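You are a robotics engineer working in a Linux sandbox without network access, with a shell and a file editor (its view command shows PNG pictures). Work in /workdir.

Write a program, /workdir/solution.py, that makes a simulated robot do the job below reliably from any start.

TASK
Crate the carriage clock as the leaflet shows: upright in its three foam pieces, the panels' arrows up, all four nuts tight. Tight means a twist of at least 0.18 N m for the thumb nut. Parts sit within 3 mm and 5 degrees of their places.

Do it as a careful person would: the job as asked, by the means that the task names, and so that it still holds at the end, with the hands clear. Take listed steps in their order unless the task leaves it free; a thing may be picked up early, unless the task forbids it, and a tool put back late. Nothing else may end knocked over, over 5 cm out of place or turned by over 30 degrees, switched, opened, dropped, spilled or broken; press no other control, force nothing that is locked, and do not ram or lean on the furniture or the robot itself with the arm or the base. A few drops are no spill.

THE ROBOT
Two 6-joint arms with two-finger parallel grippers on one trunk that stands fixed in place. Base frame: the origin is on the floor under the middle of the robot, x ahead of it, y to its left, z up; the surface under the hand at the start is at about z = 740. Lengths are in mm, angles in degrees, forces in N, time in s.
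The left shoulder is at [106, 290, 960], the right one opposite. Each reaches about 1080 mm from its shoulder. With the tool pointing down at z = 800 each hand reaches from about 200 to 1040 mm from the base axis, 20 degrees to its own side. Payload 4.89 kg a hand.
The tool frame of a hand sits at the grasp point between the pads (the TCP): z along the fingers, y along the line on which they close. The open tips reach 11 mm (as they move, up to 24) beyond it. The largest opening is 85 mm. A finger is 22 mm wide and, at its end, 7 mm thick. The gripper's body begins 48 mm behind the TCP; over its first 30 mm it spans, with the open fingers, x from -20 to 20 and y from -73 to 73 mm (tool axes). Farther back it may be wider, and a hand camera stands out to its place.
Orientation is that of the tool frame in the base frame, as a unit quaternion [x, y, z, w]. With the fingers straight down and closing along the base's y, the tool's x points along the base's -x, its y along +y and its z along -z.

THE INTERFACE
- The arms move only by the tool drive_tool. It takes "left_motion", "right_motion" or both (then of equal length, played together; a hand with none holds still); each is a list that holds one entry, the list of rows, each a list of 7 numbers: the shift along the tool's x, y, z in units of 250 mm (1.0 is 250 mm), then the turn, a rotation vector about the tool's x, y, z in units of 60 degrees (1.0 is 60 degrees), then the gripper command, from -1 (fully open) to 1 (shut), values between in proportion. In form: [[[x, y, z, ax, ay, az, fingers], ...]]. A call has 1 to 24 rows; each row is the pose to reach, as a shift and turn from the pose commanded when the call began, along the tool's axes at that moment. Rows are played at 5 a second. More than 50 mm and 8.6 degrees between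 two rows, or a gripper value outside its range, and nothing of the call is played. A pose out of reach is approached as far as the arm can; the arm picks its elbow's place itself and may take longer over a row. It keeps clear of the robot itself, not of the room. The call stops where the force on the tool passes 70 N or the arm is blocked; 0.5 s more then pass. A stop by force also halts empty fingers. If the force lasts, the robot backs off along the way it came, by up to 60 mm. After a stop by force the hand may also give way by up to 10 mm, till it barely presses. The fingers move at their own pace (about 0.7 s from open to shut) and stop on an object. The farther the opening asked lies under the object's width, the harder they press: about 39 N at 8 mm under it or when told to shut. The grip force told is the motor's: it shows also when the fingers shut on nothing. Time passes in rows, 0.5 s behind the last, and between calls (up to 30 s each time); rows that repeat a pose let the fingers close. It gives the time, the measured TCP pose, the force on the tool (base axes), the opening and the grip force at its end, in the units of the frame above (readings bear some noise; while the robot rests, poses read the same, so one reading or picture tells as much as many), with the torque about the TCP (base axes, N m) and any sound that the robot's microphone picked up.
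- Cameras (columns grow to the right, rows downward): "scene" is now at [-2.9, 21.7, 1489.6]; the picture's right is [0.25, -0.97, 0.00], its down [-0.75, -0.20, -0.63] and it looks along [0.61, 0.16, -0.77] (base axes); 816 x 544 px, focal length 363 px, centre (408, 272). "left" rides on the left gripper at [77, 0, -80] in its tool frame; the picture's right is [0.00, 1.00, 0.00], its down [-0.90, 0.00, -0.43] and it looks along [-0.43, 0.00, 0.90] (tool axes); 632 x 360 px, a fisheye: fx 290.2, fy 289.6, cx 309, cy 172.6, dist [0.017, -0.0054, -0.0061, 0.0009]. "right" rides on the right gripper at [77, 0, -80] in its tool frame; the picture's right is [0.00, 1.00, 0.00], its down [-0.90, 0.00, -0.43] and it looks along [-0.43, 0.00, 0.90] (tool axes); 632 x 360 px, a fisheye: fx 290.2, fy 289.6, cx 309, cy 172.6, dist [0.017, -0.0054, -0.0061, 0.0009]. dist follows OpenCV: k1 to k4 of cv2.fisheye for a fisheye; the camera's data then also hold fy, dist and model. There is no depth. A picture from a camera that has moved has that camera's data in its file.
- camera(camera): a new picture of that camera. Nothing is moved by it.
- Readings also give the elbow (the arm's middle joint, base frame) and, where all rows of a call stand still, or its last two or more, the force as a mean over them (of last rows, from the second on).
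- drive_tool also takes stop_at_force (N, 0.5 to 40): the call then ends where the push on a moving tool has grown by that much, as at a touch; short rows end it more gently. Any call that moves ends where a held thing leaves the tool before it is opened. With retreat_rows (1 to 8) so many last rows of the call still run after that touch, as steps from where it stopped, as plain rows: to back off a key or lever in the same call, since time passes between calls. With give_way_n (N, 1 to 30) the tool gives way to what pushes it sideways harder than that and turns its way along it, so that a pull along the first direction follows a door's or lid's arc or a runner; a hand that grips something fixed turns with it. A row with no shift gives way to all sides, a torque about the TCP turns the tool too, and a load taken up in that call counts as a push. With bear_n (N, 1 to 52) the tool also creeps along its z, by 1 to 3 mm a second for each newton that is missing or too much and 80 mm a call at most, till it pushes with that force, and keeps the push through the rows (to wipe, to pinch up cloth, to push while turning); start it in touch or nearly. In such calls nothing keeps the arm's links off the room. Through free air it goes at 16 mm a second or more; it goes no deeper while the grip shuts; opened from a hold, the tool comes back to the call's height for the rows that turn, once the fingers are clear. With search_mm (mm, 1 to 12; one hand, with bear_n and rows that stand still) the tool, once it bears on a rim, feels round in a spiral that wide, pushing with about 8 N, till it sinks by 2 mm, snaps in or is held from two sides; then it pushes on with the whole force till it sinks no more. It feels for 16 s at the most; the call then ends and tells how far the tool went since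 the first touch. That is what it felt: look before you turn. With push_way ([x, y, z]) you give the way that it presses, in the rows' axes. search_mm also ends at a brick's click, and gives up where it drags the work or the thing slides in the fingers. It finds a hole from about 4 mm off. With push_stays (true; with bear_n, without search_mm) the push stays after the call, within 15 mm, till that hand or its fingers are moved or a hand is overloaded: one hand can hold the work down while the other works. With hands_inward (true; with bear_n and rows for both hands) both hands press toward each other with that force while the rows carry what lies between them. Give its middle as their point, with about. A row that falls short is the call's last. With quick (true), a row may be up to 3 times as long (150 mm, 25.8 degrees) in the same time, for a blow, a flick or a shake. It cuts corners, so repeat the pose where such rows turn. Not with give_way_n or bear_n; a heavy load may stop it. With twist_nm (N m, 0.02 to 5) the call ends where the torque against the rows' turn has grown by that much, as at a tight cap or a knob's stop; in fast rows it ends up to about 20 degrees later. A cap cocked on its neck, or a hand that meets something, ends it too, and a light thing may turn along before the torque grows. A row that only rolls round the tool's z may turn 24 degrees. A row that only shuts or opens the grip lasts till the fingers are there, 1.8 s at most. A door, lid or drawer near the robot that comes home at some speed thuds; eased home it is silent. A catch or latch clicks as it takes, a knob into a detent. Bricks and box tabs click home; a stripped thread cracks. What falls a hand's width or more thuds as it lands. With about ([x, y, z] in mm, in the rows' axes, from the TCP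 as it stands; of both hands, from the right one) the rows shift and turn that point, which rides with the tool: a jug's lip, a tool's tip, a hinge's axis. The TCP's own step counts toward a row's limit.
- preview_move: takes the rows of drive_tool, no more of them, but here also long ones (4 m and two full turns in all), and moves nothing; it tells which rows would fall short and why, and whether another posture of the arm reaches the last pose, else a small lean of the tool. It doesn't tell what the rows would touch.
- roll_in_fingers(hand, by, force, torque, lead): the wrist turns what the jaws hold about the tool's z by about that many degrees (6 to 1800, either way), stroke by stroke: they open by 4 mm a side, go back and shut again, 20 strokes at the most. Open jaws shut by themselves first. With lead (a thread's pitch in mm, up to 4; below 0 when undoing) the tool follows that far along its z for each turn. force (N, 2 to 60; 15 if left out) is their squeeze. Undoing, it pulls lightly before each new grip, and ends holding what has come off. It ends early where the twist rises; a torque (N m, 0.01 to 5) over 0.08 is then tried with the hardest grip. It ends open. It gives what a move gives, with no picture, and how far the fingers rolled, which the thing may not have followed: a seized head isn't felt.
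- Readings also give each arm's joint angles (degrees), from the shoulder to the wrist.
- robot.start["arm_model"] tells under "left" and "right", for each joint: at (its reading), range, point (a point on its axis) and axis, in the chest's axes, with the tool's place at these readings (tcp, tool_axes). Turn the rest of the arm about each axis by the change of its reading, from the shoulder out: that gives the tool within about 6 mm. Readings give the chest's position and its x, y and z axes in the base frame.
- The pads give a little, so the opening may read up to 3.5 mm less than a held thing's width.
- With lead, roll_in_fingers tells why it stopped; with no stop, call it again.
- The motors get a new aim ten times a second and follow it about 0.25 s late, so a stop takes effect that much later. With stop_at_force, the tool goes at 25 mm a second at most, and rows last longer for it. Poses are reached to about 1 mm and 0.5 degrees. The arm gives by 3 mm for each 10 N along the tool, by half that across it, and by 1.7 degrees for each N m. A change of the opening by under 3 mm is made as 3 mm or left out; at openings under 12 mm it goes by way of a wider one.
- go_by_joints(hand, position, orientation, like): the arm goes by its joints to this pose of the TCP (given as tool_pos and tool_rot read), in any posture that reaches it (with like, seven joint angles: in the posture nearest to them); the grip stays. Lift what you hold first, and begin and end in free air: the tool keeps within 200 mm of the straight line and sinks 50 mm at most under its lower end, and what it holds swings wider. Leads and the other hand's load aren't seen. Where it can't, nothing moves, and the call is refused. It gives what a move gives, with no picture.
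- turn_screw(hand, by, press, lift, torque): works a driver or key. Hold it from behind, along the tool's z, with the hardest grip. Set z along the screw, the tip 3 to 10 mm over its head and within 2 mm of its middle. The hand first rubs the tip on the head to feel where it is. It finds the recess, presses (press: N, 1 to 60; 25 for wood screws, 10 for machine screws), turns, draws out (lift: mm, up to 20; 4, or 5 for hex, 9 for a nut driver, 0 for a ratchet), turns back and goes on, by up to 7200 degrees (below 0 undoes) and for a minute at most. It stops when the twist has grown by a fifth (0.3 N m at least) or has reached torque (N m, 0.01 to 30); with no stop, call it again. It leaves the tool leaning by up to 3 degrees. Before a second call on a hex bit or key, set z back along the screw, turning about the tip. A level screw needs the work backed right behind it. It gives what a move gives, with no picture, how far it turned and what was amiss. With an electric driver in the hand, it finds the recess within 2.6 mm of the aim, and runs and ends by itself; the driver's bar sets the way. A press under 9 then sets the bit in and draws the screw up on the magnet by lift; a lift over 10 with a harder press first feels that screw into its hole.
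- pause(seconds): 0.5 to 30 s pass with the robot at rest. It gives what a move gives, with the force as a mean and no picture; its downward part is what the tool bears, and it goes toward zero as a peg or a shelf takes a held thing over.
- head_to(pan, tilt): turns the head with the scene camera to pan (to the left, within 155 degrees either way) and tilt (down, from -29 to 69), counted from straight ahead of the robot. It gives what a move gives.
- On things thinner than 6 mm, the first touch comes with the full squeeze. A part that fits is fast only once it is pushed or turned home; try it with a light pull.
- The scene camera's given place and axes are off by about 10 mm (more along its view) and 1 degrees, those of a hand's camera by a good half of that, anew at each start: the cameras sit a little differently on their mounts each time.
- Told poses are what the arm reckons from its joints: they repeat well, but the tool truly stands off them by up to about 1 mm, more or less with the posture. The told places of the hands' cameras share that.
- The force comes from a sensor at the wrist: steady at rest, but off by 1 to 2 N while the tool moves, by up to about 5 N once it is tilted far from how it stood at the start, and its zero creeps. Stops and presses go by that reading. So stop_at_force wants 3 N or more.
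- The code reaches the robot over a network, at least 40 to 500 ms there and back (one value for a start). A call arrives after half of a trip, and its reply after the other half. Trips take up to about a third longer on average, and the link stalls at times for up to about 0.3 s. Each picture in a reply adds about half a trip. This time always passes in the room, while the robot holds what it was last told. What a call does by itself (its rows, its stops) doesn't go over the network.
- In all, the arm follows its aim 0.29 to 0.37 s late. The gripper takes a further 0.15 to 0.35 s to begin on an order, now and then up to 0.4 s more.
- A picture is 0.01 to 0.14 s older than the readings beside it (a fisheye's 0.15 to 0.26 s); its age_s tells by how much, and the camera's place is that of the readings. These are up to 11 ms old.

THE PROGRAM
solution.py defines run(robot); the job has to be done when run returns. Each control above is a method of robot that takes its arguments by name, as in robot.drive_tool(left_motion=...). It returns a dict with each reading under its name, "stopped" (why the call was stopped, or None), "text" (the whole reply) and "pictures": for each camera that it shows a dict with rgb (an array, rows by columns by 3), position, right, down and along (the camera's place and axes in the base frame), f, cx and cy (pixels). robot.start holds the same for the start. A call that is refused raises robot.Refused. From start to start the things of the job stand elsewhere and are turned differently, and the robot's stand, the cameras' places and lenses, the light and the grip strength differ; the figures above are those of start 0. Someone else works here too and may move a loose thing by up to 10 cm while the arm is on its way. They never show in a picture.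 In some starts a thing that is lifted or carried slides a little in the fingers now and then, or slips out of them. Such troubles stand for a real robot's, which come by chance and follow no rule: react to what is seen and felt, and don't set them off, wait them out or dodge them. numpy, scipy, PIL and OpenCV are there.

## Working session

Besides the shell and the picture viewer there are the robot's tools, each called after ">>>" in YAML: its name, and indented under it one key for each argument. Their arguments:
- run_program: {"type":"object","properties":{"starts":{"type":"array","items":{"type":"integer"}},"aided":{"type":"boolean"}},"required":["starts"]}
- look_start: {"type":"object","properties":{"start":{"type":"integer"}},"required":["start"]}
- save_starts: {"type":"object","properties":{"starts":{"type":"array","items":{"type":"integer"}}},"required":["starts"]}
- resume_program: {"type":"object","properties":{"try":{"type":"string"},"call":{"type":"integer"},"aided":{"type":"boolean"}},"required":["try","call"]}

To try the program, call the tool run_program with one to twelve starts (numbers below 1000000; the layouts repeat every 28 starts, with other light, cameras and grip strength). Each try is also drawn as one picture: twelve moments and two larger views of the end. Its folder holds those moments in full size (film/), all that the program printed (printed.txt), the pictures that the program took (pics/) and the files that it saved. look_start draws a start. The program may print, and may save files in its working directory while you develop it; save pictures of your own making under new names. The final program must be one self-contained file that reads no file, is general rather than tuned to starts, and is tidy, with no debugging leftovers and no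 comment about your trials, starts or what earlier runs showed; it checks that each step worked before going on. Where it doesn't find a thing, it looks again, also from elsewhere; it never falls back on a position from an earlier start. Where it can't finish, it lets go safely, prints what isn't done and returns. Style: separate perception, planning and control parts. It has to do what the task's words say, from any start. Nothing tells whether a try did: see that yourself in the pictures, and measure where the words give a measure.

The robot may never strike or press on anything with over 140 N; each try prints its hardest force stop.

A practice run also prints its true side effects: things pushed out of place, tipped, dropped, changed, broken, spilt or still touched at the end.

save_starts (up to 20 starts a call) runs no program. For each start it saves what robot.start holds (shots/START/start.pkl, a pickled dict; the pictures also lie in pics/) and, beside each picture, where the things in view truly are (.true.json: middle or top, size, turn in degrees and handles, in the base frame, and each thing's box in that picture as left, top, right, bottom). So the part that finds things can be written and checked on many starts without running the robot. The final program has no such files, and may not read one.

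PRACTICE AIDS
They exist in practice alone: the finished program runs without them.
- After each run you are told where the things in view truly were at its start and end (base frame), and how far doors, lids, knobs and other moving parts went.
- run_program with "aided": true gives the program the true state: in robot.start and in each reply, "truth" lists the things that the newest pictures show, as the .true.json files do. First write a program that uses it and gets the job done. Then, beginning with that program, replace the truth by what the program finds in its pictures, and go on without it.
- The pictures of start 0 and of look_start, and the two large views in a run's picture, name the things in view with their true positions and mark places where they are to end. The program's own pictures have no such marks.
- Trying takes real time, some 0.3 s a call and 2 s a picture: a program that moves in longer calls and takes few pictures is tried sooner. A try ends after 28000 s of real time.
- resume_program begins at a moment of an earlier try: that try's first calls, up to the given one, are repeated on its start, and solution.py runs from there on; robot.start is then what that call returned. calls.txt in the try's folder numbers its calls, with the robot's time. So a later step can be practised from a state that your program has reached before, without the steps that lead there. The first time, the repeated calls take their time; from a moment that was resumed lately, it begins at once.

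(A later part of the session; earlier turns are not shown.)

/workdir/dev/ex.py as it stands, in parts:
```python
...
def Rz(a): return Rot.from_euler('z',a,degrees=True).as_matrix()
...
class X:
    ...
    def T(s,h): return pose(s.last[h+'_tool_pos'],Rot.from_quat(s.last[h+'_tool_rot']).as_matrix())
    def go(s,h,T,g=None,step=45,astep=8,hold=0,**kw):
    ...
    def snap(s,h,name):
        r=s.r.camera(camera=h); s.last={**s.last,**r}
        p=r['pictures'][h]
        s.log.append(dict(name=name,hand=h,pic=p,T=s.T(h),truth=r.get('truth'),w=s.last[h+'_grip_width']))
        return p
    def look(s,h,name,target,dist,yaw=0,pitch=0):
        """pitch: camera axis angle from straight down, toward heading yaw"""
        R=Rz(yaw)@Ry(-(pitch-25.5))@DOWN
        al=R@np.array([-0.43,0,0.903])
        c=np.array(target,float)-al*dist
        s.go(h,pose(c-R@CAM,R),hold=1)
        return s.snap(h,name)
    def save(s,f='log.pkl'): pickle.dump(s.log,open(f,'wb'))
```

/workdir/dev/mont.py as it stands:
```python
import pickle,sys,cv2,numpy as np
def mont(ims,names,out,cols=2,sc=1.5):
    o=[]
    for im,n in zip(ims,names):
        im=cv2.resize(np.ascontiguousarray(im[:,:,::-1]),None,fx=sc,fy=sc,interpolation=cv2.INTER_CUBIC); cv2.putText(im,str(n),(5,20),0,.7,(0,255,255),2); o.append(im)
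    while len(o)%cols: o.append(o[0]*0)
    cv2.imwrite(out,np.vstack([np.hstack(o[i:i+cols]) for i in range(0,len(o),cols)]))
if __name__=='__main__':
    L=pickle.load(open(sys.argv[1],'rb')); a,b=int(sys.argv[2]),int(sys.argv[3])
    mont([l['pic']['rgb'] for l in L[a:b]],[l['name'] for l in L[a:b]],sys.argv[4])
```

View /tmp/a.png

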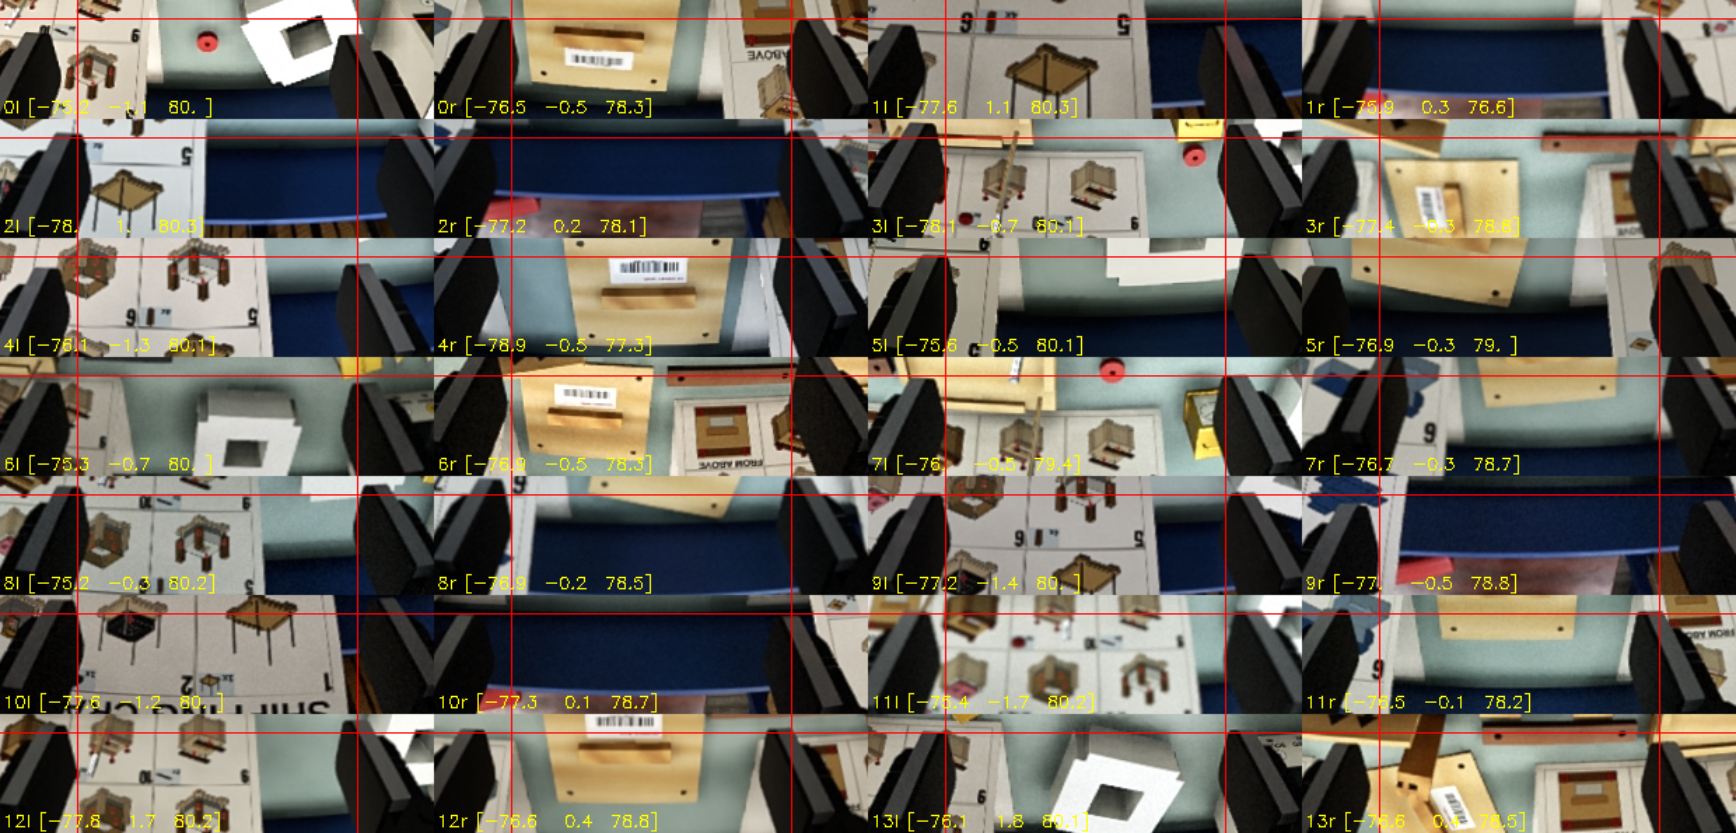

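```bash
cd /workdir; python3 - <<'E'
import pickle,numpy as np,cv2
from scipy.spatial.transform import Rotation as Rot
np.set_printoptions(suppress=True,precision=2,linewidth=150)
L=pickle.load(open('runs/003_start0/log.pkl','rb'))
for h in ['right','left']:
    A=[];b=[]
    for l in L:
        if l['hand']!=h: continue
        p=l['pic'];T=l['T']
        A.append(np.c_[T[:3,:3],np.eye(3)]); b.append(p['position']-T[:3,3])
        print(h,l['name'],T[:3,3],p['position']-T[:3,3]-T[:3,:3]@[77,0,-80])
    A=np.vstack(A);b=np.concatenate(b);x=np.linalg.lstsq(A,b,rcond=None)[0];print(x,(A@x-b).std())
E
```

```text
right leaf [ 602.9  109.8 1022.7] [ 0.29 -0.49 -1.52]
right leaf0 [739.9 220.4 987.3] [ 0.35 -0.38 -1.59]
right leaf1 [740.7  49.7 987.9] [ 0.23 -0.14 -1.59]
right leaf2 [739.4  50.1 908.1] [ 0.53 -0.29 -1.69]
right base_top [ 592.2  182.5 1007.2] [ 0.45 -0.27 -1.52]
right base_s [533.9 145.7 927.3] [ 0.11 -0.12 -1.75]
right posts [443.   99.6 904.7] [ 0.47 -0.55 -1.45]
right posts2 [379.6  51.1 916.9] [ 0.27 -0.35 -1.62]
right rack [ 519.2 -219.4  915.2] [ 0.28 -0.43 -1.68]
right rack2 [ 484.3 -308.3  900.4] [ 0.1   0.18 -1.62]
right top [ 781.1 -153.1  849.3] [ 0.2  -0.48 -1.79]
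right bars [636.1  -9.9 830.2] [ 0.6  -0.58 -1.49]
[ 76.8   -0.04 -80.     0.16  -0.33  -1.62] 0.14377164553287994
left cradle [507.9 395.  849.7] [ 1.5  -0.96  0.01]
left pad [489.6 589.9 840.6] [ 1.97 -1.36 -0.17]
left clock [613.8 410.8 872.1] [ 1.58 -0.99 -0.16]
left clock2 [579.1 461.9 863.2] [ 1.49 -1.19  0.09]
left collar [768.  565.8 888.1] [ 1.81 -1.03  0.02]
left nut [461.3 259.2 789.1] [ 1.5  -0.97 -0.15]
left baseL [506.6 220.  888.8] [ 1.49 -1.16 -0.13]
[ 76.78   0.19 -80.45   1.37  -1.28  -0.5 ] 0.12912271970350953
```

```bash
mkdir -p /workdir/src && cd /workdir && cat > src/a_geometry.py <<'E'
import itertools
import math
from dataclasses import dataclass, field

import cv2
import numpy as np
from scipy import ndimage
from scipy.spatial.transform import Rotation


# ======================================================================
# Geometry (mm and degrees; a pose is a 4 x 4 matrix)
# ======================================================================

UP = np.array([0.0, 0.0, 1.0])
DOWN = np.diag([-1.0, 1.0, -1.0])     # fingers down, camera on the robot's side


def unit(v):
    v = np.asarray(v, float)
    return v / np.maximum(np.linalg.norm(v, axis=-1, keepdims=True), 1e-9)


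def spin(rotvec):
    """Rotation matrix of a rotation vector given in degrees."""
    return Rotation.from_rotvec(np.asarray(rotvec, float), degrees=True).as_matrix()


def rot_x(angle):
    c, s = math.cos(math.radians(angle)), math.sin(math.radians(angle))
    return np.array([[1.0, 0, 0], [0, c, -s], [0, s, c]])


def rot_y(angle):
    c, s = math.cos(math.radians(angle)), math.sin(math.radians(angle))
    return np.array([[c, 0, s], [0, 1.0, 0], [-s, 0, c]])


def rot_z(angle):
    c, s = math.cos(math.radians(angle)), math.sin(math.radians(angle))
    return np.array([[c, -s, 0], [s, c, 0], [0, 0, 1.0]])


def rotvec_of(rot):
    return Rotation.from_matrix(rot[:3, :3]).as_rotvec(degrees=True)


def pose(position=(0, 0, 0), rot=None):
    T = np.eye(4)
    T[:3, 3] = position
    if rot is not None:
        T[:3, :3] = rot
    return T


def flat_pose(x, y, z, yaw=0.0):
    return pose((x, y, z), rot_z(yaw))


def inv(T):
    return pose(-T[:3, :3].T @ T[:3, 3], T[:3, :3].T)


def apply(T, points):
    return np.asarray(points, float) @ T[:3, :3].T + T[:3, 3]


def shifted(T, by):
    """The pose moved by a vector of the outer frame."""
    return pose(T[:3, 3] + np.asarray(by, float), T[:3, :3])


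def yaw_of(T):
    return math.degrees(math.atan2(T[1, 0], T[0, 0]))


def tilt_of(T):
    return math.degrees(math.acos(np.clip(T[2, 2], -1, 1)))


def wrap(angle, period=360.0):
    return (angle + period / 2) % period - period / 2


def gap(A, B):
    """Distance and angle between two poses."""
    return (float(np.linalg.norm(A[:3, 3] - B[:3, 3])),
            float(np.linalg.norm(rotvec_of(A[:3, :3].T @ B[:3, :3]))))


def blend(A, B, share):
    turn = rotvec_of(A[:3, :3].T @ B[:3, :3])
    return pose(A[:3, 3] + share * (B[:3, 3] - A[:3, 3]), A[:3, :3] @ spin(share * turn))


def frame_with_z(z, x_hint=(1.0, 0.0, 0.0)):
    """A rotation with the given z axis and its x axis nearest to the hint."""
    z = unit(z)
    x = np.asarray(x_hint, float) - z * np.dot(x_hint, z)
    if np.linalg.norm(x) < 1e-3:
        x = np.cross(z, (0.0, 1.0, 0.1))
    x = unit(x)
    return np.column_stack([x, np.cross(z, x), z])
E
cat > dev/meas.py <<'E'
import sys; sys.path.insert(0,'/workdir/src')
from a_geometry import *
import pickle
from scipy.optimize import least_squares
np.set_printoptions(suppress=True,precision=2,linewidth=150)
K=np.array([0.017,-0.0054,-0.0061,0.0009])
def proj(C,P):
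    q=(P-C[:3,3])@C[:3,:3]; r=np.hypot(q[...,0],q[...,1])+1e-9; th=np.arctan2(r,q[...,2]); t2=th*th
    td=th*(1+t2*(K[0]+t2*(K[1]+t2*(K[2]+t2*K[3]))))/r
    return np.stack([309+290.2*td*q[...,0],172.6+289.6*td*q[...,1]],-1)
def cam(p):
    U,_,V=np.linalg.svd(np.c_[p['right'],p['down'],p['along']]); return pose(p['position'],U@V)
def rect(im,C,T,half,res=0.25):
    g=np.arange(-half,half,res)+res/2; X,Y=np.meshgrid(g,-g)
    uv=proj(C,apply(T,np.stack([X,Y,0*X],-1))).astype(np.float32)
    o=cv2.remap(np.ascontiguousarray(im[:,:,::-1]),uv[...,0],uv[...,1],cv2.INTER_CUBIC)
    for k in range(-int(half//10)*10,int(half),10):
        i=int((k+half)/res); j=int((half-k)/res)
        for a in range(-int(half//10)*10,int(half),10):
            cv2.circle(o,(i,int((half-a)/res)),1,(255,0,0) if a and k else (0,0,255),-1)
    return o
E
cat dev/ex.py > solution.py; cat >> solution.py <<'E'
def run(robot):
    x=X(robot)
    tr=robot.start['truth']
    get=lambda n:[np.array(t['centre']) for t in tr if t['name']==n]
    b=get('crate base')[0]; b[2]=760
    x.go('right',pose([450,-480,1080],DOWN))
    x.go('left',pose([b[0]-40,b[1],1060],DOWN))
    for i,(yaw,pitch,d) in enumerate([(0,25,330),(0,0,330),(0,45,300),(-60,25,300),(-90,5,330),(-130,20,330),(-90,50,300),(-30,10,330),(40,25,300),(90,10,320),(90,45,300),(45,45,280)]):
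        x.look('left','b%d'%i,b+[0,0,20],d,yaw,pitch)
    x.go('left',pose([b[0]-40,b[1],1000],DOWN))
    x.go('left',pose([b[0],b[1],850],DOWN)); x.snap('left','in')
    for g in [-1,-.75,-.5,-.25,0,.25,.5,.75,1]:
        x.go('left',x.T('left'),g=g,hold=5); x.snap('left','g%.2f'%g)
    x.go('left',pose([b[0],b[1],1000],DOWN),g=-1)
    # see own hand from the other hand
    x.go('left',pose([500,200,1000],Rz(90)@DOWN))
    x.go('right',pose([480,-150,1060],DOWN))
    x.look('right','hand0',[500,200,1060],330,90,70)
    x.go('left',pose([500,200,1000],DOWN)); x.snap('right','hand1'); x.log[-1]['TL']=x.T('left')
    x.go('left',pose([500,200,1000],Rz(90)@DOWN)); x.snap('right','hand2'); x.log[-1]['TL']=x.T('left')
    x.go('left',pose([500,200,1000],Rz(90)@DOWN),g=0.3,hold=4); x.snap('right','hand3'); x.log[-1]['TL']=x.T('left')
    x.go('left',pose([500,200,1000],Rz(90)@DOWN),g=1,hold=4); x.snap('right','hand4'); x.log[-1]['TL']=x.T('left')
    x.save()
E
```

```text
(no output)
```

>>> run_program:
  starts: [12,11]
  aided: true

```text
start 12: the program ran to its end; ended at 86 s after 60 calls; force stops 0; side effects: none; picture: runs/004_start12/film.png
truly, at the start (base frame, mm): crate base middle [625.0, 45.0, 826.0], turned -90.0 degrees; foam cradle middle [550.0, 251.0, 757.0], turned -93.0 degrees; foam collar middle [775.0, 464.0, 767.0], turned -5.0 degrees; foam pad middle [552.0, 413.0, 750.0], turned -98.0 degrees; carriage clock middle [668.0, 267.0, 778.0], turned 160.0 degrees; corner post middle [471.0, -136.0, 803.0], turned -86.0 degrees; side panel middle [496.0, -352.0, 800.0], turned -88.0 degrees; corner post middle [476.0, -203.0, 803.0], turned 4.0 degrees; side panel middle [536.0, -350.0, 800.0], turned -88.0 degrees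; corner post middle [544.0, -199.0, 803.0], turned 94.0 degrees; side panel middle [576.0, -349.0, 800.0], turned -88.0 degrees; corner post middle [535.0, -75.0, 795.0], turned -72.0 degrees; side panel middle [616.0, -348.0, 800.0], turned -88.0 degrees; crate top middle [743.0, -315.0, 750.0], turned -90.0 degrees; clamp bar middle [612.0, -151.0, 746.0], turned -90.0 degrees; clamp bar middle [688.0, -140.0, 746.0], turned -90.0 degrees
truly, at the end (base frame, mm): crate base middle [625.0, 45.0, 826.0], turned -90.0 degrees; foam cradle middle [550.0, 251.0, 757.0], turned -93.0 degrees; foam collar middle [775.0, 464.0, 767.0], turned -5.0 degrees; foam pad middle [552.0, 413.0, 750.0], turned -98.0 degrees; carriage clock middle [668.0, 267.0, 778.0], turned 160.0 degrees; corner post middle [471.0, -136.0, 803.0], turned -86.0 degrees; side panel middle [496.0, -352.0, 800.0], turned -88.0 degrees; corner post middle [476.0, -203.0, 803.0], turned 4.0 degrees; side panel middle [536.0, -350.0, 800.0], turned -88.0 degrees; corner post middle [544.0, -199.0, 803.0], turned 94.0 degrees; side panel middle [576.0, -349.0, 800.0], turned -88.0 degrees; corner post middle [535.0, -75.0, 795.0], turned -72.0 degrees; side panel middle [616.0, -348.0, 800.0], turned -88.0 degrees; crate top middle [743.0, -315.0, 750.0], turned -90.0 degrees; clamp bar middle [612.0, -151.0, 746.0], turned -90.0 degrees; clamp bar middle [688.0, -140.0, 746.0], turned -90.0 degrees
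 621.3   47.1 1007.4] err [-0.39  0.66 -0.21] [0.39 0.21 0.12] F [-0.4, 1.4, -0.8] w 85.3 None t 23.5
go left [586.4  12.6 971.3] err [ 1.16 -0.65  0.15] [-0.01 -0.14 -0.13] F [0.0, -0.7, 0.4] w 85.3 None t 26.6
go left [625.   42.4 997.6] err [-0.1   0.45  0.45] [-0.01  0.11  0.08] F [-0.3, -1.5, -0.3] w 85.3 None t 29.4
go left [625.  -67.7 942.6] err [-0.2   0.64 -0.99] [-0.16 -0.2   0.03] F [-0.7, 1.6, 1.1] w 85.3 None t 31.7
go left [555.3 -24.7 928.4] err [-0.08 -0.38  0.06] [-0.08  0.04 -0.21] F [1.3, 0.2, 0.8] w 85.3 None t 34.3
go left [ 585.   45. 1000.] err [-0.3  0.   0.1] [ 0.   -0.23  0.34] F [0.4, 0.2, -0.5] w 85.3 None t 36.9
go left [625.  45. 850.] err [ 0.   0.  -0.2] [-0.11  0.   -0.34] F [-0.6, -1.7, 0.3] w 85.3 None t 38.6
go left [625.   45.  849.8] err [-0.1  0.1  0.2] [ 0.   -0.11 -0.  ] F [-1.0, -1.5, -0.1] w 85.3 None t 40.9
go left [624.9  45.1 850. ] err [ 0.   0.  -0.1] [ 0.  0. -0.] F [-0.7, -1.5, 0.1] w 74.5 None t 43.6
go left [624.9  45.1 849.9] err [0. 0. 0.] [ 0.  0. -0.] F [-1.0, -1.1, -0.1] w 64.3 None t 46.2
go left [624.9  45.1 849.9] err [0. 0. 0.] [ 0.  0. -0.] F [-0.7, -1.4, 0.6] w 53.0 None t 48.9
go left [624.9  45.1 849.9] err [0. 0. 0.] [ 0.  0. -0.] F [-0.7, -1.5, 0.0] w 42.5 None t 51.7
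go left [624.9  45.1 849.9] err [0. 0. 0.] [ 0.  0. -0.] F [-0.7, -1.3, 0.5] w 32.3 None t 54.5
go left [624.9  45.1 849.9] err [0. 0. 0.] [ 0.  0. -0.] F [-1.1, -1.4, 0.2] w 21.1 None t 57.2
go left [624.9  45.1 849.9] err [0. 0. 0.] [ 0.  0. -0.] F [-0.9, -1.3, 0.0] w 10.5 None t 60.2
go left [624.9  45.1 849.9] err [0. 0. 0.] [ 0.  0. -0.] F [-0.5, -1.4, 0.7] w 0.0 None t 62.9
go left [ 625.   45. 1000.] err [ 0.5  0.  -0.1] [0.11 0.34 0.23] F [-0.2, -0.9, -0.5] w 85.3 None t 64.9
go left [ 500.  200. 1000.] err [0.  0.4 0. ] [ 0.16 -0.   -0.08] F [0.4, -0.5, 0.2] w 85.3 None t 68.1
go right [ 480. -150. 1060.] err [ 0.6 -0.1 -0.2] [ 0.23  0.   -0.11] F [-0.1, -0.4, 0.3] w 85.3 None t 70.5
go right [5.00e+02 9.00e-01 1.17e+03] err [ 0.9  -0.72  0.41] [ 0.21 -0.22  0.09] F [-0.6, 2.0, 1.7] w 85.3 None t 74.2
go left [ 500.  200. 1000.] err [ 0.3 -0.4 -0.3] [0.11 0.   0.23] F [0.5, -0.5, 0.1] w 85.3 None t 77.7
go left [ 500.  200. 1000.] err [ 0.3 -0.4 -0.1] [ 0.16 -0.   -0.32] F [0.7, -0.8, 0.2] w 85.3 None t 81.2
go left [ 500.  200. 1000.] err [-0.6  0.5  0.2] [-0.16  0.    0.08] F [-0.8, -0.8, 0.0] w 29.9 None t 83.4
go left [ 500.  200. 1000.] err [0.3 0.  0.3] [-0.16  0.16  0.08] F [-0.5, -0.1, 0.1] w 0.0 None t 85.5

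start 11: the program ran to its end; ended at 91 s after 60 calls; force stops 0; side effects: none; picture: runs/004_start11/film.png
truly, at the start (base frame, mm): crate base middle [625.0, 45.0, 826.0], turned -90.0 degrees; foam cradle middle [518.0, 238.0, 757.0], turned -91.0 degrees; foam collar middle [781.0, 405.0, 767.0], turned -8.0 degrees; foam pad middle [499.0, 431.0, 750.0], turned 117.0 degrees; carriage clock middle [664.0, 187.0, 778.0], turned -13.0 degrees; corner post middle [477.0, 5.0, 795.0], turned -157.0 degrees; side panel middle [495.0, -319.0, 800.0], turned -92.0 degrees; corner post middle [491.0, -194.0, 803.0], turned 0.0 degrees; side panel middle [535.0, -320.0, 800.0], turned -92.0 degrees; corner post middle [559.0, -194.0, 803.0], turned 90.0 degrees; side panel middle [575.0, -321.0, 800.0], turned -92.0 degrees; corner post middle [599.0, -69.0, 777.0], turned -90.0 degrees; side panel middle [615.0, -323.0, 800.0], turned -92.0 degrees; crate top middle [756.0, -322.0, 750.0], turned -90.0 degrees; clamp bar middle [630.0, -140.0, 746.0], turned -90.0 degrees; clamp bar middle [688.0, -140.0, 746.0], turned -90.0 degrees
truly, at the end (base frame, mm): crate base middle [625.0, 45.0, 826.0], turned -90.0 degrees; foam cradle middle [518.0, 238.0, 757.0], turned -91.0 degrees; foam collar middle [781.0, 405.0, 767.0], turned -8.0 degrees; foam pad middle [499.0, 431.0, 750.0], turned 117.0 degrees; carriage clock middle [664.0, 187.0, 778.0], turned -13.0 degrees; corner post middle [477.0, 5.0, 795.0], turned -157.0 degrees; side panel middle [495.0, -319.0, 800.0], turned -92.0 degrees; corner post middle [491.0, -194.0, 803.0], turned 0.0 degrees; side panel middle [535.0, -320.0, 800.0], turned -92.0 degrees; corner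 post middle [559.0, -194.0, 803.0], turned 90.0 degrees; side panel middle [575.0, -321.0, 800.0], turned -92.0 degrees; corner post middle [599.0, -69.0, 777.0], turned -90.0 degrees; side panel middle [615.0, -323.0, 800.0], turned -92.0 degrees; crate top middle [756.0, -322.0, 750.0], turned -90.0 degrees; clamp bar middle [630.0, -140.0, 746.0], turned -90.0 degrees; clamp bar middle [688.0, -140.0, 746.0], turned -90.0 degrees
5.2 None t 22.4
go left [ 621.3   47.1 1007.4] err [0.21 0.36 0.19] [ 0.13 -0.06 -0.28] F [-0.3, 0.3, -0.6] w 85.2 None t 25.7
go left [586.4  12.6 971.3] err [0.16 0.25 0.15] [-0.13  0.19  0.12] F [0.3, -0.1, -0.7] w 85.2 None t 28.9
go left [625.   42.4 997.6] err [ 0.2  -0.35  0.35] [ 0.24 -0.14  0.03] F [-1.0, 0.6, -0.1] w 85.2 None t 31.8
go left [625.  -67.7 942.6] err [-0.3  -0.16 -0.09] [-0.24  0.2   0.04] F [0.2, -1.0, -0.3] w 85.2 None t 34.3
go left [555.3 -24.7 928.4] err [0.12 0.22 0.46] [-0.14 -0.26  0.17] F [0.3, -1.4, 0.0] w 85.2 None t 37.0
go left [ 585.   45. 1000.] err [ 0.1  0.4 -0.7] [ 0.57 -0.11  0.11] F [-0.1, -0.7, 0.4] w 85.2 None t 39.6
go left [625.  45. 850.] err [-0.4  0.8 -0.4] [-0.34  0.23  0.  ] F [-0.4, -0.2, -0.1] w 85.2 None t 41.3
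go left [624.6  45.8 849.6] err [-0.1  0.1  0.2] [ 0.   -0.11 -0.  ] F [-0.1, 0.1, -0.1] w 85.2 None t 43.8
go left [624.5  45.9 849.8] err [0. 0. 0.] [ 0. -0. -0.] F [-0.2, 0.1, 0.0] w 74.5 None t 46.8
go left [624.5  45.9 849.8] err [0. 0. 0.] [ 0. -0. -0.] F [-0.3, 0.2, -0.3] w 64.5 None t 49.7
go left [624.5  45.9 849.8] err [0. 0. 0.] [ 0. -0. -0.] F [-0.5, 0.4, -0.1] w 53.2 None t 52.4
go left [624.5  45.9 849.8] err [0. 0. 0.] [ 0. -0. -0.] F [-0.3, 0.0, 0.0] w 42.5 None t 55.3
go left [624.5  45.9 849.8] err [0. 0. 0.] [ 0. -0. -0.] F [-0.3, 0.2, 0.0] w 32.0 None t 58.1
go left [624.5  45.9 849.8] err [0. 0. 0.] [ 0. -0. -0.] F [-0.5, 0.3, 0.0] w 21.2 None t 61.0
go left [624.5  45.9 849.8] err [0. 0. 0.] [ 0. -0. -0.] F [-0.6, 0.4, -0.1] w 10.0 None t 63.9
go left [624.5  45.9 849.8] err [0. 0. 0.] [ 0. -0. -0.] F [-0.3, 0.3, -0.3] w 0.0 None t 66.7
go left [ 625.   45. 1000.] err [ 0.  -0.4  0.3] [0. 0. 0.] F [-0.2, 1.0, 0.1] w 84.8 None t 68.8
go left [ 500.  200. 1000.] err [-0.6  0.2 -0.5] [ 0.08  0.24 -0.32] F [0.4, -0.3, -0.7] w 84.8 None t 72.1
go right [ 480. -150. 1060.] err [-0.4  0.   0. ] [0.23 0.   0.  ] F [0.1, -0.6, 0.3] w 85.2 None t 74.6
go right [5.00e+02 9.00e-01 1.17e+03] err [ 0.4  -0.42  0.91] [-0.06 -0.22 -0.15] F [-0.4, 2.2, -0.4] w 85.2 None t 78.3
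go left [ 500.  200. 1000.] err [-0.1  0.  -0.2] [-0.34  0.34  0.11] F [0.3, -0.3, -0.1] w 84.8 None t 81.9
go left [ 500.  200. 1000.] err [ 0.4 -0.2  0.1] [0.08 0.08 0.08] F [0.1, 0.0, -0.1] w 84.8 None t 85.6
go left [ 500.  200. 1000.] err [ 0.5 -0.1  0.3] [0.08 0.08 0.08] F [0.0, 0.6, -0.7] w 30.5 None t 87.8
go left [ 500.  200. 1000.] err [-0.6 -0.3  0.3] [0.08 0.08 0.08] F [0.4, 0.3, -0.3] w 0.0 None t 90.1
```

```bash
cd /workdir; ls -l --time-style=full-iso runs/*/printed.txt runs/*/solution.py
```

```text
-rw-r--r-- 1 agent agent 6687 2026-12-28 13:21:54.169594034 +0000 runs/003_start0/printed.txt
-rw-r--r-- 1 agent agent 3697 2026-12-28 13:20:29.562024399 +0000 runs/003_start0/solution.py
-rw-r--r-- 1 agent agent 3466 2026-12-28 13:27:30.973330123 +0000 runs/004_start11/printed.txt
-rw-r--r-- 1 agent agent 3515 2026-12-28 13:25:53.105642934 +0000 runs/004_start11/solution.py
-rw-r--r-- 1 agent agent 3494 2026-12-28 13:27:23.597086611 +0000 runs/004_start12/printed.txt
-rw-r--r-- 1 agent agent 3515 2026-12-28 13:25:52.837732821 +0000 runs/004_start12/solution.py
```

```bash
cd /workdir
python3 - <<'E'
import sys;sys.path.insert(0,'dev')
from mont import *
L=pickle.load(open('runs/004_start12/log.pkl','rb'))
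D={l['name']:l for l in L}
N=['hand1','hand2','hand3','hand4','g-0.25','g0.50','g1.00','b6']
mont([D[n]['pic']['rgb'] for n in N],N,'/tmp/a.png',2,1.3)
E
```

```text
(no output)
```

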